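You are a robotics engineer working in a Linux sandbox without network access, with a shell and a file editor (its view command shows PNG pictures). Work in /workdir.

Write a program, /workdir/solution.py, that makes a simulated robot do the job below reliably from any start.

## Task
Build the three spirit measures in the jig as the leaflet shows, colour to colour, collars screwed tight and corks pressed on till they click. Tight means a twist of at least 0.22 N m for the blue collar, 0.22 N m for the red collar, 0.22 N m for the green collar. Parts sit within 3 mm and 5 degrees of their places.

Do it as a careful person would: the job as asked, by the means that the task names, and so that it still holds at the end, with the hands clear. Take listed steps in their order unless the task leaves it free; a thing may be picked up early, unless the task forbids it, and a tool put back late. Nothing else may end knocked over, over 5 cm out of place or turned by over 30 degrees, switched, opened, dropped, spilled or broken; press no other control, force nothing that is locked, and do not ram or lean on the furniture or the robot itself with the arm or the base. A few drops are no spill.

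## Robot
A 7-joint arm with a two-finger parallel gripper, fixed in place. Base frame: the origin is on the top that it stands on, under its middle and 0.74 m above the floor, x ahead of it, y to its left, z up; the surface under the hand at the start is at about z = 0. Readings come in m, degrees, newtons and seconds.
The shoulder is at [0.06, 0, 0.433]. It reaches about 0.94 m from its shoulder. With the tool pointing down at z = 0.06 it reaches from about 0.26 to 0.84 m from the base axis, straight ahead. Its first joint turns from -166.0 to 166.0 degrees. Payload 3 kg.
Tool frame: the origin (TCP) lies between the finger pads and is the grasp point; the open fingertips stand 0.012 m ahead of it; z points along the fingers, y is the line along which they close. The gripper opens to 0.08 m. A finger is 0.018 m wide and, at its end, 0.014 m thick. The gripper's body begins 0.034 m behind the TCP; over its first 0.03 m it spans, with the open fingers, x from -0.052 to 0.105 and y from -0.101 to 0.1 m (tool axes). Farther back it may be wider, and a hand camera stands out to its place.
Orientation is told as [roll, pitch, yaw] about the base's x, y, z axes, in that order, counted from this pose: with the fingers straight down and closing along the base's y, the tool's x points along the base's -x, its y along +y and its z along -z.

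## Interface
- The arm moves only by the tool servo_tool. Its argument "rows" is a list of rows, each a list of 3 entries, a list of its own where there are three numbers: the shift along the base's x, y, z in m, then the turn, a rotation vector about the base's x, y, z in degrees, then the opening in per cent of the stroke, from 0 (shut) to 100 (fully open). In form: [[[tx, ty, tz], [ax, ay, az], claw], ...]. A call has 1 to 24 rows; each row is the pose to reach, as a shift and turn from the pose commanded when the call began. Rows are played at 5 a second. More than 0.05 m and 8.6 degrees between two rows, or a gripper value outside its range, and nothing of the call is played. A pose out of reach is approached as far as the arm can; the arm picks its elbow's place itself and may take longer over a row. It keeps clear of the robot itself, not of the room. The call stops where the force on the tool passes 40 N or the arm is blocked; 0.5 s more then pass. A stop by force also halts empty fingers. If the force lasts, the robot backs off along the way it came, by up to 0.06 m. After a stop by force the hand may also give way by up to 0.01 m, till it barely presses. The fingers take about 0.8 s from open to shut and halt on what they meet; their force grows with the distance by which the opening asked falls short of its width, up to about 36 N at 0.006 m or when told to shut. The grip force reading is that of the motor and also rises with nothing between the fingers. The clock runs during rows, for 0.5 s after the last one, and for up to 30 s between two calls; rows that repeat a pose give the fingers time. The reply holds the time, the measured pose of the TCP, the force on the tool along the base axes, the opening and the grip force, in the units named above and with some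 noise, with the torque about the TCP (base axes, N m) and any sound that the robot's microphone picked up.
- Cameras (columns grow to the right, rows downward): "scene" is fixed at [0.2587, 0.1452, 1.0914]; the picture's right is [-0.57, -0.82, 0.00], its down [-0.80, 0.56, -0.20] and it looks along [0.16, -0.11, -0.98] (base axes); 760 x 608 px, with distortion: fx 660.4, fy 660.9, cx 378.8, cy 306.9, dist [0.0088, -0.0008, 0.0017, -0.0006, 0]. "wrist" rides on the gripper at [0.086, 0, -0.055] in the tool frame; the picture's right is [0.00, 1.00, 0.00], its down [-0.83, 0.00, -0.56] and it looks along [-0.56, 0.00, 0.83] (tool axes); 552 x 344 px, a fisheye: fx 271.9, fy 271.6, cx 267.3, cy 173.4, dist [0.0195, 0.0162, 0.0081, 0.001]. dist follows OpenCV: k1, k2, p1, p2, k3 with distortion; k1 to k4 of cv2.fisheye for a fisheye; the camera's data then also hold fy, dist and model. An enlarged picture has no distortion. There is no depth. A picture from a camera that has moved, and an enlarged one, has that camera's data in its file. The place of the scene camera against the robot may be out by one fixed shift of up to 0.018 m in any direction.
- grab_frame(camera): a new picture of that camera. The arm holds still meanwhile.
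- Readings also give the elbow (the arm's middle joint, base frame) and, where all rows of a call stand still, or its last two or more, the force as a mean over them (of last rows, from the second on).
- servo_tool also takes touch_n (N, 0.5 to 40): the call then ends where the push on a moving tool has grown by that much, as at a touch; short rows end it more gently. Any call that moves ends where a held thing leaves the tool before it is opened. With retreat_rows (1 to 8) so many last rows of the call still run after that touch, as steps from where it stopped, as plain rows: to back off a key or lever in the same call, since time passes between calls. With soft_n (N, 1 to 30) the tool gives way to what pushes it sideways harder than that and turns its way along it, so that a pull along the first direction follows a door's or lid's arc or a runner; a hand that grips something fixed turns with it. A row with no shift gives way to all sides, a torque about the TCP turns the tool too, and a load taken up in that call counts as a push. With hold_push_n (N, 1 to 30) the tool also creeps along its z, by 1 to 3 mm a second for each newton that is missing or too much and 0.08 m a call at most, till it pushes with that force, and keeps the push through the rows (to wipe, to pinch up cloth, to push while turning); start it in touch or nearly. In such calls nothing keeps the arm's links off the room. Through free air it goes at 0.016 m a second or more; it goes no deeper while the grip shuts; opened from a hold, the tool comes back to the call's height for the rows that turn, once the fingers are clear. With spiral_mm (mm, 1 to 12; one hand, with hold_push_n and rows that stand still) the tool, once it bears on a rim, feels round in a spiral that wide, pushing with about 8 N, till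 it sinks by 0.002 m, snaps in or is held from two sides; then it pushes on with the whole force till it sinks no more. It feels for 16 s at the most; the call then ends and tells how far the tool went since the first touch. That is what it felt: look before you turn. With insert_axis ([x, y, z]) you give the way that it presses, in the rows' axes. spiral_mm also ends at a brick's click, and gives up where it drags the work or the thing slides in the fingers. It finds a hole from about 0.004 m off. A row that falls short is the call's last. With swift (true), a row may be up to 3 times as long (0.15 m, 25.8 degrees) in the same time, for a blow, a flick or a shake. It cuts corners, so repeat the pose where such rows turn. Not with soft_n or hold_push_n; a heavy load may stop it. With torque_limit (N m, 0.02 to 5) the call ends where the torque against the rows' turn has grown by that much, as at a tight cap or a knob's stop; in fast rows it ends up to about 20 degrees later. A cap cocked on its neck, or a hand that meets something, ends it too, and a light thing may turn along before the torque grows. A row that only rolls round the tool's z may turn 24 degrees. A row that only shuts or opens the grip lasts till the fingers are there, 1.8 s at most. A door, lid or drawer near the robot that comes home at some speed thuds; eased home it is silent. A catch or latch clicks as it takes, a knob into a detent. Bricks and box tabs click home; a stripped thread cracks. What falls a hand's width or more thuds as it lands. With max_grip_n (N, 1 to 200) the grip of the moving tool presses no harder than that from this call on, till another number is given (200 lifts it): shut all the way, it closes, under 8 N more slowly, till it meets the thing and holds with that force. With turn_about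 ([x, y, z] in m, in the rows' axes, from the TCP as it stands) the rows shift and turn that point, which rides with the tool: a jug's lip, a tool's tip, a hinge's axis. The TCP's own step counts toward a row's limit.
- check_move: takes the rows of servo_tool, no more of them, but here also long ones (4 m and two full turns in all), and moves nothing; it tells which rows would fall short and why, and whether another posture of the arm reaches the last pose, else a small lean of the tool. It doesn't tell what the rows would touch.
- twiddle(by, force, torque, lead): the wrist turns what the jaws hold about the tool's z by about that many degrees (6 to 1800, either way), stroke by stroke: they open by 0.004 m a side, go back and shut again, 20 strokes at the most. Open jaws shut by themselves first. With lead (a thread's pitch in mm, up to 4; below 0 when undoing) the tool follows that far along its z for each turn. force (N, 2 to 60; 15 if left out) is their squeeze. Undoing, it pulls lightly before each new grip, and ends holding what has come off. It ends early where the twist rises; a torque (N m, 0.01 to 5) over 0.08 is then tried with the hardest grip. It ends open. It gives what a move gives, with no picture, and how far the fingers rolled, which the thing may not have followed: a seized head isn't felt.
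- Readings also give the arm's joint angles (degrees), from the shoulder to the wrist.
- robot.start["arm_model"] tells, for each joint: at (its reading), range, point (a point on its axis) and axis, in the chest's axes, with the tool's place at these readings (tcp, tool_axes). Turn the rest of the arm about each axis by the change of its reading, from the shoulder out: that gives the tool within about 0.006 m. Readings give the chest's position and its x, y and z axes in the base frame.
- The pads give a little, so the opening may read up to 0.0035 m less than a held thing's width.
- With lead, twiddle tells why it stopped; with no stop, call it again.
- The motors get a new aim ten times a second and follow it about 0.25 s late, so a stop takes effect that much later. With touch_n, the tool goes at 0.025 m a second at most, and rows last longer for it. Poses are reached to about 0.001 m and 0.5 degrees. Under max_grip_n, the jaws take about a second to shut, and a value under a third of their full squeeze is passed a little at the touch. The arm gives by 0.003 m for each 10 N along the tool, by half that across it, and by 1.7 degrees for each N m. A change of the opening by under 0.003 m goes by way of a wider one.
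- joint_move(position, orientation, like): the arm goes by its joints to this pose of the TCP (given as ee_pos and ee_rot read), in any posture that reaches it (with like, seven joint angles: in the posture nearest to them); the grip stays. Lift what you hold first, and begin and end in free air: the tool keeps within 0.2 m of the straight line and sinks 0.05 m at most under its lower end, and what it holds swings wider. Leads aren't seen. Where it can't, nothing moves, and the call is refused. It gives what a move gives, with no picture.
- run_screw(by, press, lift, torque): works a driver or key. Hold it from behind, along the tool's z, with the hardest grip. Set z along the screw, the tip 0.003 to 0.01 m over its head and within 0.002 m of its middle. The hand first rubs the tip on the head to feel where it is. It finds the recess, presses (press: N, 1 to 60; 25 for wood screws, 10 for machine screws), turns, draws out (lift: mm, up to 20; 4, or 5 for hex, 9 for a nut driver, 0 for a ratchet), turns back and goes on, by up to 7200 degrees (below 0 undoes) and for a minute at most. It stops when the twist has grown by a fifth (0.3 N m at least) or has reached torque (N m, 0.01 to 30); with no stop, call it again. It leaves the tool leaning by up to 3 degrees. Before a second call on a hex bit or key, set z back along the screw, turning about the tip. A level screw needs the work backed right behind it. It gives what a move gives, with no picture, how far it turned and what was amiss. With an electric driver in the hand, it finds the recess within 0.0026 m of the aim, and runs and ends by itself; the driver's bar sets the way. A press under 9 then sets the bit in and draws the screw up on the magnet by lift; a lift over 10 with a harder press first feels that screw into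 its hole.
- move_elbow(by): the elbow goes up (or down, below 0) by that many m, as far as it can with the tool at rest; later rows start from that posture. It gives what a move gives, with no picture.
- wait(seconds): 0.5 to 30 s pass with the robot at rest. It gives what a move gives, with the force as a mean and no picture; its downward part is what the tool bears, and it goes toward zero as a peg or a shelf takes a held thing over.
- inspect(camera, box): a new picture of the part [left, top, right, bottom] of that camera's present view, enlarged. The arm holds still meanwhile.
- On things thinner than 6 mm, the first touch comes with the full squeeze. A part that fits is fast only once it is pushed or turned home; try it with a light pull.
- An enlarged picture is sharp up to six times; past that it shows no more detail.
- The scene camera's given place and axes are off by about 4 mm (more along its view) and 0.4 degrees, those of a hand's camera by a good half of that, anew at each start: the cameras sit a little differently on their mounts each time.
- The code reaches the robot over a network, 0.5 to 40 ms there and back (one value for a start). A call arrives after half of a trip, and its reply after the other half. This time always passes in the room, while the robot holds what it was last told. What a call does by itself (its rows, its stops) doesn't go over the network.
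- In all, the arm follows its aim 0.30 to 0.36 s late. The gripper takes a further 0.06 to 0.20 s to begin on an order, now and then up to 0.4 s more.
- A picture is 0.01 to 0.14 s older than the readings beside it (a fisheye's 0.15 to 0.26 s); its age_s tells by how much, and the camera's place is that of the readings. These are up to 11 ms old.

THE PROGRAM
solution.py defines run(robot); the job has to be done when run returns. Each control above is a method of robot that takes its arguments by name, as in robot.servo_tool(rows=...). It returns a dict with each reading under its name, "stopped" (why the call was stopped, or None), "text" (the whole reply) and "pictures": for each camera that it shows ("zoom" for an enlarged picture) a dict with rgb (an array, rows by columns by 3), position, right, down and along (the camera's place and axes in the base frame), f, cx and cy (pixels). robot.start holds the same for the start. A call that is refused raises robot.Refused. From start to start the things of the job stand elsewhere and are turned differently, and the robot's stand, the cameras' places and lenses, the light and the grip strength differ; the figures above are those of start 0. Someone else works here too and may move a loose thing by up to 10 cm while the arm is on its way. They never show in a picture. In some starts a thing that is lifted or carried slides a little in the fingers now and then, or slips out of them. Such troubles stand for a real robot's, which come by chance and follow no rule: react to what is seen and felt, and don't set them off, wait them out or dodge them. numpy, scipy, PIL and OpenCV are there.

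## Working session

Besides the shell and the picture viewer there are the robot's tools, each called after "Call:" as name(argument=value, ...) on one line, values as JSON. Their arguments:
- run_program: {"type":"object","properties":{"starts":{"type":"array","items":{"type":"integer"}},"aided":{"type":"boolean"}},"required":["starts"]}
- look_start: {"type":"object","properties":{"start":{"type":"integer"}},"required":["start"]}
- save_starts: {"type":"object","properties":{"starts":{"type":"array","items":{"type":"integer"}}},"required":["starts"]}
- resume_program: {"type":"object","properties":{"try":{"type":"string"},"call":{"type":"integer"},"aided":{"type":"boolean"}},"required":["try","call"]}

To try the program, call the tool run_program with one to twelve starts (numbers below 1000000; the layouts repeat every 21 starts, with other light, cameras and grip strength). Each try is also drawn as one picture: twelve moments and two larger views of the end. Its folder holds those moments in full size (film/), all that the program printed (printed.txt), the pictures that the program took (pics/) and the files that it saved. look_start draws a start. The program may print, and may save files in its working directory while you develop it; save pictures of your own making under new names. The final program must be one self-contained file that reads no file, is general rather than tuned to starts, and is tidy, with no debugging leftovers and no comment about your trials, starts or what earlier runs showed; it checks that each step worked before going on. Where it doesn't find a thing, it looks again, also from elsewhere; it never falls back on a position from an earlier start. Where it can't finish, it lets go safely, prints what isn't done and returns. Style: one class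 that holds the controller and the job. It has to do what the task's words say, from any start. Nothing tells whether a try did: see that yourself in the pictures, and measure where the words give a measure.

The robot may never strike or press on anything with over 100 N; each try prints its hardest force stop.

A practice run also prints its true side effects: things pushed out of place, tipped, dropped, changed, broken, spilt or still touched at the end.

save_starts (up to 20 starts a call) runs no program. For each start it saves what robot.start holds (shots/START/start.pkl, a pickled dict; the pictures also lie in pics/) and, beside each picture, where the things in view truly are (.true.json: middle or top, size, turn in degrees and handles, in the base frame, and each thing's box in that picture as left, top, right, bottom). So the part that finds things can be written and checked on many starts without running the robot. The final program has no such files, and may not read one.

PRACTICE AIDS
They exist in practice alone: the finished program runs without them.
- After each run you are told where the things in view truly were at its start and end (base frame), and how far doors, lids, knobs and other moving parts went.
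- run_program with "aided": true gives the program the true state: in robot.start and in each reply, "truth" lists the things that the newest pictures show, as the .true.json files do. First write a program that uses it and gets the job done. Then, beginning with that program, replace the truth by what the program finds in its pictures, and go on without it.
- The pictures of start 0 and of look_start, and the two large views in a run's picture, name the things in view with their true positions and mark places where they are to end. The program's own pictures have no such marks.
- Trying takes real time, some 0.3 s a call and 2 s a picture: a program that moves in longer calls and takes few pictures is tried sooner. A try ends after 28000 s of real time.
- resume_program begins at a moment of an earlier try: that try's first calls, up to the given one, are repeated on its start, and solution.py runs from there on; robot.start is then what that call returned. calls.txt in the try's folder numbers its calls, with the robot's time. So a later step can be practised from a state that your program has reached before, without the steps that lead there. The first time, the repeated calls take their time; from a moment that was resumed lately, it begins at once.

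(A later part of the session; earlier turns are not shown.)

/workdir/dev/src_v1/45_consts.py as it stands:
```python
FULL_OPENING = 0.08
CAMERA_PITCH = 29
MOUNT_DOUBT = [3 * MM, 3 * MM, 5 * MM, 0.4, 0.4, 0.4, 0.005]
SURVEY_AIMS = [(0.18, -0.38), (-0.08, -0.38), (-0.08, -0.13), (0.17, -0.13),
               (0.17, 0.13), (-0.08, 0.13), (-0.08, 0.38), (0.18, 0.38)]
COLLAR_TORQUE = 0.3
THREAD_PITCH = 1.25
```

```bash
cd /workdir/dev && ls -la . src src_v1 && wc -l src/* && cat src/10_geometry.py src/20_arm.py
```

```text
.:
total 972
drwxr-xr-x 4 agent agent   4096 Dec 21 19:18 .
drwxr-xr-x 7 agent agent   4096 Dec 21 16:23 ..
-rw-r--r-- 1 agent agent   3962 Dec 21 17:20 ba.py
-rw-r--r-- 1 agent agent   6639 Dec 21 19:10 ba2.py
-rw-r--r-- 1 agent agent   2490 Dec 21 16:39 base0.py
-rw-r--r-- 1 agent agent   1012 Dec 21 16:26 base1.py
-rw-r--r-- 1 agent agent   3594 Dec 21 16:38 base2.py
-rw-r--r-- 1 agent agent    537 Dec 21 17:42 build.py
-rw-r--r-- 1 agent agent   2502 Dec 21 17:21 cal.pkl
-rw-r--r-- 1 agent agent   1154 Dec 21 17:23 data.py
-rw-r--r-- 1 agent agent   1934 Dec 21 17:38 det.py
-rw-r--r-- 1 agent agent   2424 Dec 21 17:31 det2.py
-rw-r--r-- 1 agent agent   1052 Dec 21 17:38 det3.py
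-rw-r--r-- 1 agent agent   1307 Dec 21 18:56 exp1.py
-rw-r--r-- 1 agent agent   1159 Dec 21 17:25 exp_still.py
-rw-r--r-- 1 agent agent   2802 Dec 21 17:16 exp_survey.py
-rw-r--r-- 1 agent agent   5405 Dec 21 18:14 hooks.py
-rw-r--r-- 1 agent agent   2535 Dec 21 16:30 jigba.py
-rw-r--r-- 1 agent agent    903 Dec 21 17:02 jigs.pkl
-rw-r--r-- 1 agent agent   2252 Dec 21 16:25 kin.py
-rw-r--r-- 1 agent agent   1496 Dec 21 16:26 kin_body.py
-rw-r--r-- 1 agent agent   1285 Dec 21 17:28 leaf.py
-rw-r--r-- 1 agent agent    822 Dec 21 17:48 off.py
-rw-r--r-- 1 agent agent   1358 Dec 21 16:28 prof.py
-rw-r--r-- 1 agent agent 838754 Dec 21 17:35 rows.pkl
-rw-r--r-- 1 agent agent    571 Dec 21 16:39 run1.py
-rw-r--r-- 1 agent agent    788 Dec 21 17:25 spy.py
drwxr-xr-x 2 agent agent   4096 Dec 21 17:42 src
drwxr-xr-x 2 agent agent   4096 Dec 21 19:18 src_v1
-rw-r--r-- 1 agent agent    514 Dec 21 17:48 t1.py
-rw-r--r-- 1 agent agent    617 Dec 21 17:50 t2.py
-rw-r--r-- 1 agent agent   1037 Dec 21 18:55 t3.py
-rw-r--r-- 1 agent agent    755 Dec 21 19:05 t4.py
-rw-r--r-- 1 agent agent   1975 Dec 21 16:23 util.py
-rw-r--r-- 1 agent agent  10623 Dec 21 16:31 vis0.py

src:
total 88
drwxr-xr-x 2 agent agent  4096 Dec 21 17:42 .
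drwxr-xr-x 4 agent agent  4096 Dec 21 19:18 ..
-rw-r--r-- 1 agent agent  8222 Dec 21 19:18 10_geometry.py
-rw-r--r-- 1 agent agent  3655 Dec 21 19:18 20_arm.py
-rw-r--r-- 1 agent agent 11732 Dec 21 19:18 30_vision.py
-rw-r--r-- 1 agent agent  8687 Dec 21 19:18 40_parts.py
-rw-r--r-- 1 agent agent   298 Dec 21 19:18 45_consts.py
-rw-r--r-- 1 agent agent  9039 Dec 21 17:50 50_motion.py
-rw-r--r-- 1 agent agent  6093 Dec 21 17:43 60_looking.py
-rw-r--r-- 1 agent agent 13075 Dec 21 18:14 70_job.py

src_v1:
total 80
drwxr-xr-x 2 agent agent  4096 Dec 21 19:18 .
drwxr-xr-x 4 agent agent  4096 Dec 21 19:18 ..
-rw-r--r-- 1 agent agent  7218 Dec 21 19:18 10_geometry.py
-rw-r--r-- 1 agent agent  3550 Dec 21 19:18 20_arm.py
-rw-r--r-- 1 agent agent 10725 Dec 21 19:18 30_vision.py
-rw-r--r-- 1 agent agent  6264 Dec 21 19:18 40_parts.py
-rw-r--r-- 1 agent agent   291 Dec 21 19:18 45_consts.py
-rw-r--r-- 1 agent agent  9039 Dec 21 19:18 50_motion.py
-rw-r--r-- 1 agent agent  6093 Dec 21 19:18 60_looking.py
-rw-r--r-- 1 agent agent 13075 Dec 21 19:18 70_job.py
  213 src/10_geometry.py
   73 src/20_arm.py
  236 src/30_vision.py
  156 src/40_parts.py
   10 src/45_consts.py
  176 src/50_motion.py
  110 src/60_looking.py
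  263 src/70_job.py
 1237 total
"""Builds three spirit measures in their jig, in the order of the leaflet.

Lengths are in metres and angles in degrees; the tables of shapes are in millimetres.
"""

from types import SimpleNamespace as Record

import cv2
import numpy as np
from scipy.ndimage import maximum_filter
from scipy.optimize import least_squares
from scipy.sparse.csgraph import shortest_path
from scipy.spatial import cKDTree
from scipy.spatial.transform import Rotation

MM = 1e-3
X, Y, Z = 0, 1, 2
UP = np.array([0.0, 0.0, 1.0])
ORIGIN = np.zeros(3)
UPRIGHT = np.eye(3)
FINGERS_DOWN = np.diag([-1.0, 1.0, -1.0])


# ---------------------------------------------------------------- geometry

def unit(v):
    return v / (np.linalg.norm(v, axis=-1, keepdims=True) + 1e-12)


def turn(vector):
    return Rotation.from_rotvec(vector, degrees=True).as_matrix()


def turn_between(start, end):
    return Rotation.from_matrix(end @ start.T).as_rotvec(degrees=True)


def spin(axis, degrees):
    """Rotations about one coordinate axis, for one angle or an array of them."""
    angle = np.radians(degrees)
    i, j = (axis + 1) % 3, (axis + 2) % 3
    R = np.zeros(np.shape(angle) + (3, 3))
    R[..., axis, axis] = 1
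    R[..., i, i] = R[..., j, j] = np.cos(angle)
    R[..., j, i] = np.sin(angle)
    R[..., i, j] = -np.sin(angle)
    return R


def heading(direction):
    return np.degrees(np.arctan2(direction[Y], direction[X]))


def lean(R):
    return np.degrees(np.arccos(np.clip(R[Z, Z], -1, 1)))


def tool_axes(yaw, tilt=0):
    """Fingers down and closing level; a positive tilt raises the camera's side."""
    return spin(Z, yaw) @ spin(Y, tilt) @ FINGERS_DOWN


def aligning(start, end):
    """The smallest rotation that takes one direction to another."""
    axis = np.cross(start, end)
    return turn(unit(axis) * np.degrees(np.arctan2(np.linalg.norm(axis), start @ end)))


def directions(step):
    """Directions spread evenly over the sphere, about step apart."""
    count = int(4 * np.pi / np.radians(step) ** 2)
    z, around = np.linspace(1, -1, 2 * count + 1)[1::2], np.arange(count) * np.pi * (3 - np.sqrt(5))
    return np.column_stack([np.sqrt(1 - z * z) * np.cos(around), np.sqrt(1 - z * z) * np.sin(around), z])


def steps_within(reach, step):
    return np.arange(-int(reach / step), int(reach / step) + 1) * step


def table_grid(xs, ys, z=0.0):
    return np.stack(np.broadcast_arrays(xs[:, None], ys[None, :], z), -1)


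def level_distance(a, b):
    return np.linalg.norm((a - b)[..., :Z], axis=-1)


def gap_to_boxes(points, boxes):
    """Signed distance from each point to the nearest of some axis-aligned boxes."""
    gap = np.full(points.shape[:-1], np.inf)
    for low, high in boxes:
        d = np.maximum(low - points, points - high)
        gap = np.minimum(gap, np.linalg.norm(np.maximum(d, 0), axis=-1) + np.minimum(d.max(-1), 0))
    return gap


def behind_boxes(points, eye, boxes):
    hidden = np.zeros(points.shape[:-1], bool)
    inverse = 1 / (eye - points + 1e-12)
    for low, high in boxes:
        a, b = (low - points) * inverse, (high - points) * inverse
        enter, leave = np.minimum(a, b).max(-1), np.maximum(a, b).min(-1)
        hidden |= (enter < leave) & (leave > 0) & (enter < 1)
    return hidden


def box_edges(box):
    for axis in range(3):
        a, b = (axis + 1) % 3, (axis + 2) % 3
        for i, j in np.ndindex(2, 2):
            edge = box.copy()
            edge[:, a], edge[:, b] = box[i, a], box[j, b]
            yield edge


def along_line(start, end, spacing):
    count = int(np.linalg.norm(end - start) / spacing) + 2
    return np.linspace(start, end, count)


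def circle(radius, z, spacing):
    a = np.linspace(0, 2 * np.pi, int(2 * np.pi * radius / spacing) + 4, endpoint=False)
    return np.column_stack([radius * np.cos(a), radius * np.sin(a), np.full_like(a, z)])


# ---------------------------------------------------------------- shapes

def make_shape(profile=None, boxes=(), marks=(), clear=False, edged=True):
    """A solid: a (radius, height) profile turned about z, boxes, and lines printed on it."""
    shape = Record(profile=None, boxes=[np.array(box, float) * MM for box in boxes], clear=clear)
    edges = [edge for box in shape.boxes for edge in box_edges(box)]
    shape.lines = (edges if edged else []) + [np.array(mark, float) * MM for mark in marks]
    skin = [along_line(*edge, 12 * MM) for edge in edges]
    if profile is not None:
        shape.profile = np.array(profile, float) * MM
        shape.radius, shape.height = shape.profile.max(axis=0)
        section = np.zeros((1800, 260), np.uint8)
        cv2.fillPoly(section, [np.round(np.array(profile) * 10 + 10).astype(np.int32)], 1)
        shape.section = cv2.erode(section, np.ones((5, 5), np.uint8)).astype(bool)
        for start, end in zip(shape.profile[1:-1], shape.profile[2:]):
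            skin += [circle(r, z, 7 * MM) for r, z in along_line(start, end, 10 * MM)[:-1]]
    shape.skin = np.vstack(skin)
    return shape


def body_shape(top):
    profile = [(0, 0), (15, 0), (15, 8.7), (11.4, 8.7), (11.4, 40), (20, 48.6), (20, 58.1), (14.5, 58.1),
               (14.5, 71.2), (12.55, 74.2), (3.8, 74.2), (3.8, top - 1.3), (2.4, top), (0, top)]
    return make_shape(profile, [[(15, -3.8, 0), (43.8, 3.8, 6.9)], [(-43.8, -3.8, 0), (-15, 3.8, 6.9)]])


def jig_shape():
    boxes, marks = [[(-64, -151.7, 0), (49.5, 151.7, 8)]], []
    for y in SOCKET_Y.values():
        boxes.append([(-32, y - 29, 8), (32, y + 29, 21.9)])
        label = [(-61.2, y - 42.5, 8), (-48, y - 42.5, 8), (-48, y + 42.5, 8), (-61.2, y + 42.5, 8)]
        marks += zip(label, label[1:])
    return make_shape(None, boxes, marks)


def hand_boxes(width):
    """The gripper in the tool frame: its housing with the camera, and the fingers."""
    housing = [[(-22, -101, -55), (22, 101, -34)], [(-32, -102, -135), (32, 102, -50)],
               [(-53, -32, -110), (-20, 32, -45)], [(70, -16, -90), (114, 16, -44)],
               [(30, -8, -115), (100, 8, -72)], [(-48, -48, -170), (48, 48, -105)]]
    half = width / MM / 2
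    fingers = []
    for inner, outer, back, front, depth in ((0, 15, -10, 12, 9), (3, 22, -22, -6, 10), (5, 27, -36, -18, 11)):
        fingers.append([(-depth, half + inner, back), (depth, half + outer, front)])
        fingers.append([(-depth, -half - outer, back), (depth, -half - inner, front)])
    return np.array(housing + fingers) * MM


def changed(record, **fields):
    return Record(**{**vars(record), **fields})


def placed(shape, p, R, **more):
    return Record(shape=shape, p=np.array(p, float), R=R, **more)


def skin_of(thing):
    return thing.shape.skin @ thing.R.T + thing.p


def gap_to(points, fixture):
    return gap_to_boxes((points - fixture.p) @ fixture.R, fixture.shape.boxes)


SOCKET_Y = {"blue": 95, "red": 0, "green": -95}
JIG = jig_shape()
JIG_FLOOR, JIG_TOP = 8 * MM, 22 * MM
SHAPES = {
    "body": body_shape(149.2),
    "seal": make_shape([(15.05, 0), (19.6, 0), (19.6, 7.3), (15.05, 7.3)]),
    "plunger": make_shape([(4.5, 0), (11.5, 0), (11.5, 3.9), (7.5, 3.9), (7.5, 25.9), (4.5, 25.9)]),
    "tube": make_shape([(15.15, 0), (18, 0), (18, 44), (15.15, 44)], clear=True),
    "spacer": make_shape([(11, 0), (14.85, 0), (14.85, 6), (18, 6), (18, 21), (11, 21)]),
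    "collar": make_shape([(4.4, 0), (21.9, 0), (21.9, 11.1), (17, 14), (4.4, 14)]),
    "cork": make_shape([(4.4, 0), (12.5, 0), (12.5, 8), (10.5, 8), (9.2, 30), (4.4, 30)]),
}
TALL_BODY = body_shape(164.2)
BODY_WITHOUT_BAR = make_shape(SHAPES["body"].profile / MM)
SHEET = [(3, -210, 0), (3, 210, 0), (300, 210, 0), (300, -210, 0)]
LEAFLET = make_shape(None, [[(0, -212, -180), (302, 212, 0)]], zip(SHEET, SHEET[1:] + SHEET[:1]), edged=False)
LEAFLET_SLOPE = 61.5
ROBOT_STAND = make_shape(None, [[(-200, -135, 0), (150, 210, 102)], [(-100, -95, 100), (135, 95, 200)],
                                [(-5, -65, 200), (125, 65, 480)], [(-200, 130, 100), (-120, 210, 1500)]])
WALLS = make_shape(None, [[(470, -900, 0), (900, 900, 1500)], [(-500, 630, 0), (900, 900, 1500)],
                          [(-500, -900, 0), (900, -630, 1500)]])
UNSEEN_PARTS = make_shape(None, [[(-300, -630, 0), (470, 630, 170)], [(330, -300, 0), (470, 300, 280)]])


# ---------------------------------------------------------------- the arm

SHOULDER = np.array([0.06, 0.0, 0.433])
UPPER_ARM = np.array([0.0825, 0.0, 0.316])
FOREARM = np.array([-0.0825, 0.0, 0.384])
WRIST_OFFSET, TOOL_LENGTH = 0.088, 0.207
JOINT_LOW = np.array([-160, -95, -160, 46, -160, -29, -203])
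JOINT_HIGH = np.array([160, 95, 160, 171, 160, 175, 113])
ROLLS = np.arange(JOINT_LOW[6], JOINT_HIGH[6], 3.0)
LINK_RADII = np.array([0.085, 0.07, 0.07, 0.07, 0.065, 0.065, 0.06])


def arm_pose(q):
    """TCP position, tool axes and the centres of spheres round the links, for rows of joint angles."""
    upper = spin(Z, q[:, 0]) @ spin(Y, q[:, 1]) @ spin(Z, q[:, 2])
    fore = upper @ spin(Y, q[:, 3])
    hand = fore @ spin(Z, q[:, 4]) @ spin(Y, q[:, 5])
    elbow = SHOULDER + upper @ UPPER_ARM
    wrist = elbow + fore @ FOREARM
    flange = wrist - WRIST_OFFSET * hand[:, :, X]
    links = [elbow + share * (wrist - elbow) for share in (0, 0.3, 0.55, 0.8)]
    links += [wrist + 0.06 * hand[:, :, Y], wrist - 0.06 * hand[:, :, Y], flange]
    return flange + TOOL_LENGTH * hand[:, :, Z], hand @ spin(Z, q[:, 6]), np.stack(links, 1)


def strain(q):
    """How awkward postures are; infinite where they don't exist, leave the joints' range or fold onto the shoulder."""
    folding = 10 * np.sin(np.radians(q[..., 2:3])) ** 2 * np.eye(7)[3]
    room = np.minimum(q - JOINT_LOW, JOINT_HIGH - folding - q) / [15, 15, 15, 10, 15, 12, 20]
    cost = (np.maximum(1 - room, 0) ** 2).sum(-1) + (q[..., 2] / 70) ** 2 + 0.3 * np.sin(np.radians(q[..., 4] / 2)) ** 2
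    return np.where((room >= 0).all(-1), cost, np.inf)


def postures(p, R):
    """Joint angles for a tool pose: one row for each roll of the last joint and each bend of the wrist."""
    roll, bend = np.tile(ROLLS, 2), np.repeat([1, -1], len(ROLLS))
    hand = R @ spin(Z, -roll)
    reach = p - TOOL_LENGTH * R[:, Z] + WRIST_OFFSET * hand[:, :, X] - SHOULDER
    a, b = np.linalg.norm(UPPER_ARM), np.linalg.norm(FOREARM)
    with np.errstate(invalid="ignore"):
        q4 = np.arccos(((reach ** 2).sum(1) - a * a - b * b) / (2 * a * b))
        q4 = np.degrees(q4 + np.arcsin(UPPER_ARM[X] / a) - np.arcsin(FOREARM[X] / b))
        in_fore = spin(Y, -q4) @ UPPER_ARM + FOREARM
        in_hand = np.einsum("nij,ni->nj", hand, reach)
        q6 = bend * np.arccos(in_fore[:, Z] / np.hypot(in_hand[:, X], in_hand[:, Z]))
        q6 = (np.degrees(q6 + np.arctan2(-in_hand[:, X], in_hand[:, Z])) + 90) % 360 - 90
    across = np.einsum("nij,nj->ni", spin(Y, q6), in_hand) * np.sign(in_fore[:, :1])
    q5 = np.degrees(np.arctan2(-across[:, Y], across[:, X]))
    upper = hand @ spin(Y, -q6) @ spin(Z, -q5) @ spin(Y, -q4)
    ways = []
    for side in (1, -1):
        shoulder = [np.arctan2(side * upper[:, Y, Z], side * upper[:, X, Z]),
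                    side * np.arccos(np.clip(upper[:, Z, Z], -1, 1)),
                    np.arctan2(side * upper[:, Z, Y], -side * upper[:, Z, X])]
        ways.append(np.column_stack([*np.degrees(shoulder), q4, q5, q6, roll]))
    return np.where((strain(ways[0]) <= strain(ways[1]))[:, None], *ways)


def lifted(q, rise):
    """The posture near q that has the tool higher up, turned as little as the joints allow."""
    (p,), (R,), _ = arm_pose(q[None])

    def misfit(trial):
        (there,), (axes,), _ = arm_pose(trial[None])
        return np.r_[(there - p - rise * UP) / 0.01, turn_between(R, axes) / 5, (trial - q) / 30]

    return least_squares(misfit, np.clip(q, JOINT_LOW, JOINT_HIGH), bounds=(JOINT_LOW, JOINT_HIGH), ftol=0.01).x


def joint_distance(a, b):
    return np.linalg.norm((a - b) * [1, 1, 0.7, 1, 0.7, 0.6, 0.3], axis=-1)
```

```bash
cd /workdir/dev && cat src/30_vision.py
```

```text
# ---------------------------------------------------------------- pictures

def texture(rgb):
    """A picture, smoothed too, and as its grain the doubled direction of its edges."""
    rgb = rgb.astype(np.float32)
    smooth = cv2.GaussianBlur(rgb, (0, 0), 0.8)
    tone = np.log(smooth + 30)
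    du, dv = (cv2.Sobel(tone, -1, i, 1 - i, scale=1 / 8) for i in (1, 0))
    uu, vv, uv = (cv2.GaussianBlur(m.sum(-1), (0, 0), 1.2) for m in (du * du, dv * dv, du * dv))
    grain = np.dstack([uu - vv, 2 * uv]) / (uu + vv + 0.02 ** 2)[..., None]
    return {"rgb": rgb, "smooth": smooth, "grain": grain, "size": np.array(rgb.shape[1::-1])}


def make_view(picture, hand=None):
    """A picture with its camera; hand is the tool's pose and opening, where the fingers may hide things."""
    return Record(
        **texture(picture["rgb"]), hand=hand, eye=np.array(picture["position"], float),
        axes=np.column_stack([picture[name] for name in ("right", "down", "along")]).astype(float),
        focal=np.array([picture["f"], picture.get("fy", picture["f"])]),
        centre=np.array([picture["cx"], picture["cy"]]), model=picture.get("model"), dist=picture.get("dist"))


def remounted(view, mount):
    """The view with its camera shifted and turned in its own axes."""
    return changed(view, eye=view.eye + view.axes @ mount[:3], axes=view.axes @ turn(mount[3:]))


def pixel_size(view, point):
    return np.linalg.norm(point - view.eye) / view.focal[X]


def shrunk(view, point, pixel):
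    """The view made so coarse that a pixel has the given size at the point."""
    size = np.round(view.size * min(pixel_size(view, point) / pixel, 1)).astype(int)
    scale = size / view.size
    return changed(view, **texture(cv2.resize(view.rgb, size, interpolation=cv2.INTER_AREA)),
                   focal=view.focal * scale, centre=(view.centre + 0.5) * scale - 0.5)


def project(view, points):
    x, y, z = np.moveaxis((points - view.eye) @ view.axes, -1, 0)
    k = view.dist
    if view.model == "fisheye":
        r = np.hypot(x, y) + 1e-12
        angle = np.arctan2(r, z)
        s = angle ** 2
        scale = angle * (1 + s * (k[0] + s * (k[1] + s * (k[2] + s * k[3])))) / r
        a, b = x * scale, y * scale
    else:
        a, b = x / np.maximum(z, 1e-4), y / np.maximum(z, 1e-4)
        if view.model:
            s = np.minimum(a * a + b * b, 4)
            scale = 1 + s * (k[0] + s * (k[1] + s * k[4]))
            a, b = (a * scale + 2 * k[2] * a * b + k[3] * (s + 2 * a * a),
                    b * scale + 2 * k[3] * a * b + k[2] * (s + 2 * b * b))
    return np.stack([a, b], -1) * view.focal + view.centre


def in_frame(view, uv):
    return np.all((uv > 2) & (uv < view.size - 3), axis=-1)


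def sample(image, uv):
    flat = uv.reshape(-1, uv.shape[-2], 2).astype(np.float32)
    values = cv2.remap(image, flat, None, cv2.INTER_LINEAR, borderMode=cv2.BORDER_REPLICATE)
    return values.reshape(uv.shape[:-1] + image.shape[2:])


def behind(thing, points, eye):
    """Which of the points the thing hides from the eye."""
    shape, points, eye = thing.shape, (points - thing.p) @ thing.R, (eye - thing.p) @ thing.R
    hidden = behind_boxes(points, eye, [box + np.array([[0.1], [-0.1]]) * MM for box in shape.boxes])
    if shape.profile is not None and not shape.clear:
        steps = np.cumsum(np.linspace(0.5, 3, 60)) * MM
        rays = points[..., None, :] + unit(eye - points)[..., None, :] * steps[:, None]
        r = np.clip(np.hypot(rays[..., X], rays[..., Y]) * 1e4 + 10.5, 13, 259).astype(int)
        z = np.clip(rays[..., Z] * 1e4 + 10.5, 0, 1799).astype(int)
        hidden |= shape.section[z, r].any(axis=-1)
    return hidden


def in_sight(view, points, others=()):
    seen = in_frame(view, project(view, points))
    if view.hand is not None:
        p, R, width = view.hand
        boxes = np.delete(hand_boxes(width), [3, 4], axis=0) + np.array([[-1], [1]]) * MM
        seen &= ~behind_boxes((points - p) @ R, (view.eye - p) @ R, boxes)
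    for other in others:
        seen &= ~behind(other, points, view.eye)
    return seen


def outline(shape, eye, spacing):
    """Points on the edges and the silhouette of a shape, with their tangents, all in its own frame."""
    lines, points, tangents = list(shape.lines), [], []
    if shape.profile is not None:
        bearing, distance = np.arctan2(eye[Y], eye[X]), np.hypot(eye[X], eye[Y]) + 1e-9
        for (r0, z0), (r1, z1) in zip(shape.profile, np.roll(shape.profile, -1, axis=0)):
            if r0 == 0:
                continue
            points.append(circle(r0, z0, spacing))
            tangents.append(unit(np.cross(UP, points[-1])))
            if z1 - z0 > 2.5 * MM:
                cosine = (r0 + (eye[Z] - z0) * (r1 - r0) / (z1 - z0)) / distance
                for a in bearing + np.array([1, -1]) * np.arccos(cosine) if abs(cosine) < 1 else ():
                    lines.append(np.array([[r * np.cos(a), r * np.sin(a), z] for r, z in ((r0, z0), (r1, z1))]))
    for start, end in lines:
        marks = along_line(start, end, spacing)
        points.append((marks[1:] + marks[:-1]) / 2)
        tangents.append(np.tile(unit(end - start), (len(marks) - 1, 1)))
    return np.vstack(points), np.vstack(tangents)


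def edges_in_view(view, thing, spacing, others=()):
    """The thing's visible edge points in its own frame, their pixels and their normals in the picture."""
    points, tangents = outline(thing.shape, (view.eye - thing.p) @ thing.R, spacing)
    world = points @ thing.R.T + thing.p
    seen = in_sight(view, world, [thing, *others])
    uv = project(view, world[seen])
    along = project(view, world[seen] + tangents[seen] @ thing.R.T * 1e-4) - uv
    return points[seen], uv, unit(along)[:, ::-1] * [1, -1]


def edge_offsets(view, uv, normals, reach):
    """How far along each normal the picture shows an edge, and how surely."""
    offsets = np.arange(-reach - 1, reach + 1.01, 0.5)
    line = uv[:, None] + normals[:, None] * offsets[:, None]
    sideways = normals[:, None, ::-1] * [1, -1]
    tones = sum(sample(view.smooth, line + s * sideways) for s in (-1.5, 0, 1.5)) / 3
    tones /= tones.mean(axis=1, keepdims=True) + 30
    slope = np.linalg.norm(tones[:, 2:] - tones[:, :-2], axis=-1)
    left, middle, right, offsets = slope[:, :-2], slope[:, 1:-1], slope[:, 2:], offsets[2:-2]
    peaks = (middle >= left) & (middle > right)
    merit = peaks * middle / (middle + 0.06) * np.exp(-0.5 * (offsets / reach) ** 2)
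    rows, best = np.arange(len(uv)), merit.argmax(axis=1)
    left, middle, right = left[rows, best], middle[rows, best], right[rows, best]
    found = offsets[best] + 0.25 * np.clip((right - left) / (2 * middle - left - right + 1e-9), -1, 1)
    return found, peaks[rows, best] * middle ** 2 / (middle ** 2 + 0.025 ** 2)


def fit_pose(views, thing, doubt, reach=10, spacing=1.2 * MM, others=()):
    """The thing moved so that its edges lie on those in the views.

    doubt tells how far off each shift and turn (base axes) may be; six more entries free the camera's mount.
    The result's support is the share of its edges that the views show.
    """
    doubt = np.pad(np.array(doubt, float), (0, 12 - len(doubt)))
    free = np.flatnonzero(doubt)

    def posed(x):
        x = x * doubt
        return changed(thing, p=thing.p + x[:3], R=turn(x[3:6]) @ thing.R, mount=x[6:], support=0.0)

    def pixels(x, seen):
        trial = posed(x)
        return np.concatenate([(project(remounted(view, trial.mount), points @ trial.R.T + trial.p) * normals).sum(1)
                               for view, points, normals in seen])

    x = np.zeros(12)
    for reach in [*np.geomspace(reach, 2.5, 2 + int(np.log(reach / 2.5) / 0.4)), 2.5]:
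        trial, seen, found = posed(x), [], []
        for view in views:
            points, uv, normals = edges_in_view(remounted(view, trial.mount), trial, spacing, others)
            if len(points) > 10:
                seen.append((view, points, normals))
                found.append(edge_offsets(view, uv, normals, reach))
        if not seen:
            return trial
        (gap, weight), now = np.hstack(found), pixels(x, seen)
        J = np.column_stack([(pixels(x + 0.01 * np.eye(12)[i], seen) - now) / 0.01 for i in free])
        step = np.zeros(len(free))
        for _ in range(5):
            w = 0.1 * weight / (1 + ((gap - J @ step) / (0.25 * reach)) ** 2) ** 2
            step = np.linalg.solve(J.T @ (J * w[:, None]) + np.eye(len(free)), J.T @ (w * gap) - x[free])
        x[free] += step
    return changed(posed(x), support=float(np.mean(weight * (np.abs(gap - J @ step) < 1.5))))


def best_shift(views, thing, shifts, spacing, others=()):
    """The thing moved by the shift at which its edges match the grain of the views best."""
    match = np.zeros(len(shifts))
    for view in views:
        points, _, normals = edges_in_view(view, thing, spacing, others)
        if len(points) >= 12:
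            uv = project(view, points @ thing.R.T + thing.p + shifts[:, None])
            expected = np.column_stack([normals[:, 0] ** 2 - normals[:, 1] ** 2, 2 * normals.prod(axis=1)])
            match += ((sample(view.grain, uv) * expected).sum(-1) * in_frame(view, uv)).mean(axis=1) / len(views)
    return changed(thing, p=thing.p + shifts[match.argmax()], match=float(match.max()))


def slide_over_table(view, thing, radius, spacing, others=()):
    steps = steps_within(radius, 2.2 * pixel_size(view, thing.p))
    return best_shift([view], thing, table_grid(steps, steps).reshape(-1, 3), spacing, others)


def without(view, things):
    """The view with the edges of known things wiped from its grain."""
    keep = np.ones(view.size[::-1], np.uint8)
    for thing in things:
        uv = edges_in_view(view, thing, 1.5 * pixel_size(view, thing.p))[1].round().astype(int)
        keep[uv[:, 1], uv[:, 0]] = 0
    return changed(view, grain=view.grain * cv2.erode(keep, np.ones((4, 4), np.uint8))[..., None])


def contrast(rgb):
    tone = np.log(rgb + 30)
    tone = 2 * tone - tone.mean(-1, keepdims=True)
    return (cv2.GaussianBlur(tone, (0, 0), 0.7) - cv2.GaussianBlur(tone, (0, 0), 6)).astype(np.float32)


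def match_jig(view):
    """The pose at which the jig's dark plate, pale blocks and coloured labels best fit the view."""
    step, half = 4 * MM, 0.17
    floor = table_grid(np.arange(-0.3, 0.9, step), np.arange(-0.8, 0.9, step), 0.015)
    plan = contrast(sample(view.rgb, project(view, floor))) * in_sight(view, floor)[..., None].astype(np.float32)
    energy = (plan ** 2).sum(-1)
    around = table_grid(*[np.arange(-half, half + MM, step)] * 2)
    best = Record(match=-1.0)
    for yaw in range(0, 360, 4):
        x, y, _ = np.moveaxis(around @ spin(Z, yaw) / MM, -1, 0)
        paint = np.zeros(x.shape + (3,), np.float32) + (170, 160, 130)
        paint[(x > -64) & (x < 49) & (abs(y) < 150)] = (75, 78, 85)
        for middle, label in zip(SOCKET_Y.values(), ((80, 110, 190), (180, 70, 65), (80, 150, 80))):
            side = abs(y - middle)
            paint[(abs(x) < 32) & (side < 29) & (side > 5) & (abs(x) + side > 22)] = (190, 188, 165)
            paint[(x > -62) & (x < -48) & (side < 42)] = label
        mask = ((x > -75) & (x < 60) & (abs(y) < 160)).astype(np.float32)
        template = contrast(paint) * mask[..., None]
        spread = np.sqrt(np.maximum(cv2.matchTemplate(energy, mask, cv2.TM_CCORR), 0) + 5)
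        match = cv2.matchTemplate(plan, template, cv2.TM_CCORR) / spread / np.linalg.norm(template)
        if match.max() > best.match:
            corner = floor[np.unravel_index(match.argmax(), match.shape)]
            best = placed(JIG, [corner[X] + half, corner[Y] + half, 0], spin(Z, yaw), match=float(match.max()))
    return best
```

```bash
cd /workdir/dev && cat src/40_parts.py src/45_consts.py
```

```text
# ---------------------------------------------------------------- the parts

COLOURS = tuple(SOCKET_Y)
LEAFLET_STEPS = [("body", COLOURS), ("seal", COLOURS), ("plunger", COLOURS), ("tube", COLOURS),
                 ("spacer", ("red",)), ("collar", COLOURS), ("cork", COLOURS)]

# In millimetres. grip: the height at which the pads take the part; width: between the pads there;
# centre: the middle of its bulk; seat: its height on a short body; lying: how far its axis leans when it has toppled;
# entry: how far over its seat a part with a wide bore begins to fit; proud: how far over its seat it may stop at first;
# paint: rings (radius, height) on it that have one of its tints; badge: rings in the colour of its measure.
KINDS = {
    "body": Record(grip=118, width=7.6, centre=45, seat=0, lying=(84, 96, 108), entry=15, proud=0,
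                   paint=[(17, 58.1), (20, 53)], tints=COLOURS, badge=[(17, 58.1), (20, 53)]),
    "seal": Record(grip=3.6, width=39.2, centre=3.6, seat=59, lying=(90,), entry=16, proud=0,
                   paint=[(17.3, 7.3), (19.6, 3.6)], tints=("orange",), badge=None),
    "plunger": Record(grip=21, width=15, centre=13, seat=74.2, lying=(100,), entry=None, proud=0,
                      paint=[(6, 25.9), (7.5, 15)], tints=("pale",), badge=None),
    "tube": Record(grip=40, width=36, centre=22, seat=67, lying=(90,), entry=8, proud=0,
                   paint=[(16.5, 44)], tints=("pale",), badge=None),
    "spacer": Record(grip=18, width=36, centre=11, seat=89.8, lying=(90,), entry=7, proud=0,
                     paint=[(14.5, 21), (18, 13)], tints=("pale",), badge=None),
    "collar": Record(grip=6, width=43.8, centre=7, seat=111, lying=(90,), entry=None, proud=5,
                     paint=[(12, 14), (12, 0)], tints=COLOURS, badge=[(12, 14), (12, 0)]),
    "cork": Record(grip=19, width=19.8, centre=15, seat=125.5, lying=(98,), entry=None, proud=7,
                   paint=[(6.8, 30), (9.8, 20)], tints=("tan",), badge=[(11.7, 8), (12.5, 4)]),
}
SAME_BOTH_WAYS = ("seal", "tube")
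SPACER_RISE = 15 * MM

# Log ratios against the table (red over green, blue over yellow): washed out by glare, and at their richest.
TINTS = {"pale": [(-0.03, 0.08), (-0.12, 0.27)], "tan": [(0.1, -0.2), (0.18, -0.35)],
         "orange": [(0.4, -0.42), (0.6, -1.0)], "red": [(0.35, -0.07), (1.3, -0.6)],
         "green": [(-0.22, 0.09), (-0.85, -0.08)], "blue": [(-0.16, 0.45), (-0.65, 1.15)]}


def make_part(kind, colour, p, R, **more):
    shape = TALL_BODY if (kind, colour) == ("body", "red") else SHAPES[kind]
    return placed(shape, p, R, kind=kind, colour=colour if KINDS[kind].badge else None, **more)


def name_of(part):
    return part.kind, part.colour


def centre_of(part):
    return part.p + part.R[:, Z] * KINDS[part.kind].centre * MM


def turned(part, R):
    """The part with other axes and the same centre."""
    return changed(part, R=R, p=centre_of(part) - R[:, Z] * KINDS[part.kind].centre * MM)


def rest_poses(kind, spot, fallen):
    """The ways in which a part can rest on a level surface, with its centre over the spot."""
    part = placed(BODY_WITHOUT_BAR if kind == "body" else SHAPES[kind], spot, UPRIGHT, kind=kind)
    axes = [UPRIGHT]
    if fallen:
        yaws = range(0, 180 if kind in SAME_BOTH_WAYS else 360, 10 if kind == "body" else 15)
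        axes += [spin(Z, yaw) @ spin(Y, tilt) for yaw in yaws for tilt in KINDS[kind].lying]
        axes += [spin(Y, 180)] * (kind not in ("body", *SAME_BOTH_WAYS))
    for R in axes:
        pose = turned(part, R)
        yield changed(pose, p=pose.p + UP * (spot[Z] - skin_of(pose)[:, Z].min()))


def tint_of(view, part, rings, others=()):
    """The tint of some rings on the part, against the table."""
    on_part = np.vstack([circle(radius * MM, z * MM, 1.5 * MM) for radius, z in rings]) @ part.R.T + part.p
    on_table = np.vstack([circle(radius, 0, 4 * MM) for radius in (0.035, 0.07)]) + centre_of(part) * [1, 1, 0]
    tones = []
    for points in (on_part, on_table):
        points = points[in_sight(view, points, [part, *others])]
        if len(points) < 3:
            return np.full(2, np.nan)
        tones.append(np.log(np.median(sample(view.rgb, project(view, points)), axis=0) + 8))
    red, green, blue = tones[0] - tones[1]
    return np.array([red - green, blue - (red + green) / 2])


def tint_misfit(tint, name):
    faint, rich = np.array(TINTS[name])
    share = np.clip((tint - faint) @ (rich - faint) / np.sum((rich - faint) ** 2), 0, 1)
    return np.nan_to_num(np.linalg.norm(tint - faint - share * (rich - faint)), nan=0.2)


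def colour_of(views, part, others):
    tint = sum(np.nan_to_num(tint_of(view, part, KINDS[part.kind].badge, others)) for view in views)
    return max(COLOURS, key=lambda name: unit(np.array(TINTS[name][1])) @ tint)


def with_bar_found(views, body, others):
    rolls = [changed(body, R=body.R @ spin(Z, roll)) for roll in range(0, 180, 4)]
    return max((best_shift(views, roll, ORIGIN[None], 3 * MM, others) for roll in rolls), key=lambda roll: roll.match)


def recognise(views, spot, radius, others, kinds=KINDS, fallen=False):
    """The resting part that explains best what the views show near a spot."""
    best = Record(score=-np.inf)
    for kind in kinds:
        tall = kind == "body"
        for guess in rest_poses(kind, spot, fallen):
            sightings = []
            for view in views:
                found = slide_over_table(view, guess, radius + 0.015 * tall, 3 * MM, () if fallen else others)
                if found.match > best.score - 0.3:
                    tint = tint_of(view, found, KINDS[kind].paint, others)
                    found.match -= 1.5 * max(min(tint_misfit(tint, name) for name in KINDS[kind].tints) - 0.06, 0)
                sightings.append(changed(found, view=view))
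            first, *_, second = 2 * sorted(sightings, key=lambda sighting: -sighting.match)[:2]
            discord = np.clip(np.linalg.norm(first.p - second.p) / 0.04 - 0.25, 0, 0.15)
            score = (first.match + second.match) / 2 - discord + 0.08 * tall
            if score > best.score:
                best = changed(first, score=score, second=second)
    colour = colour_of([best.view, best.second.view], best, others) if KINDS[best.kind].badge else None
    part = make_part(best.kind, colour, best.p, best.R, score=best.score, fallen=fallen)
    return with_bar_found([best.view], part, others) if best.kind == "body" else part


def search_pose(views, part, spread, reach, others=()):
    """The part at the pose that the views support best, with its axis within spread and its centre within reach."""
    coarse = [without(shrunk(view, part.p, MM), others) for view in views]
    shifts = np.stack(np.meshgrid(*[steps_within(far, 2.2 * MM) for far in reach]), -1).reshape(-1, 3)
    axes = directions(5 if part.kind == "body" else min(13, spread / 3))
    axes = axes[axes @ part.R[:, Z] >= np.cos(np.radians(spread))]
    guesses = [best_shift(coarse, turned(part, aligning(part.R[:, Z], axis) @ part.R), shifts, 4 * MM) for axis in axes]
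    guesses = sorted(guesses, key=lambda guess: -guess.match)[:8]
    if part.kind == "body":
        guesses = [with_bar_found(coarse, guess, others) for guess in guesses[:3]]
    pixels = 3 * MM / pixel_size(views[0], part.p)
    fits = [fit_pose(views, guess, [2 * MM] * 3 + [6] * 3, max(pixels, 6), others=others) for guess in [part, *guesses]]
    best = max(fits, key=lambda fit: fit.support)
    return turned(best, best.R @ spin(Y, 180)) if best.kind in SAME_BOTH_WAYS and best.R[Z] @ part.R[Z] < 0 else best


def busy_spots(views, floor, fixtures):
    """Points of a grid on the table round which the views show edges of many directions."""
    free = np.all([gap_to(floor, fixture) > 8 * MM for fixture in fixtures], axis=0)
    total, count = 0, 0
    for view in views:
        seen = (in_sight(view, floor, fixtures) & free).astype(np.float32)
        grain = sample(view.grain, project(view, floor)) * seen[..., None]
        straight = np.linalg.norm(cv2.GaussianBlur(grain, (0, 0), 3.5), axis=-1)
        total = total + seen * (cv2.GaussianBlur(np.linalg.norm(grain, axis=-1), (0, 0), 3.5) - straight)
        count = count + seen
    busy = cv2.GaussianBlur(total / np.maximum(count, 1), (0, 0), 2)
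    return floor[(busy == maximum_filter(busy, 9)) & (busy > 0.12)] * [1, 1, 0]


def views_of(spot, views, others):
    """Up to three views that show the surface round a spot, nearest first."""
    ring = spot + circle(0.025, 0.02, 0.02)
    return sorted((view for view in views if in_sight(view, ring, others).mean() > 0.75),
                  key=lambda view: np.linalg.norm(view.eye - spot))[:3]


FULL_OPENING = 0.08
CAMERA_PITCH = 29
MOUNT_DOUBT = [3 * MM, 3 * MM, 5 * MM, 0.4, 0.4, 0.4]
SURVEY_AIMS = [(0.18, -0.38), (-0.08, -0.38), (-0.08, -0.13), (0.17, -0.13),
               (0.17, 0.13), (-0.08, 0.13), (-0.08, 0.38), (0.18, 0.38)]
COLLAR_TORQUE = 0.3
THREAD_PITCH = 1.25
ATTEMPTS = 10
```

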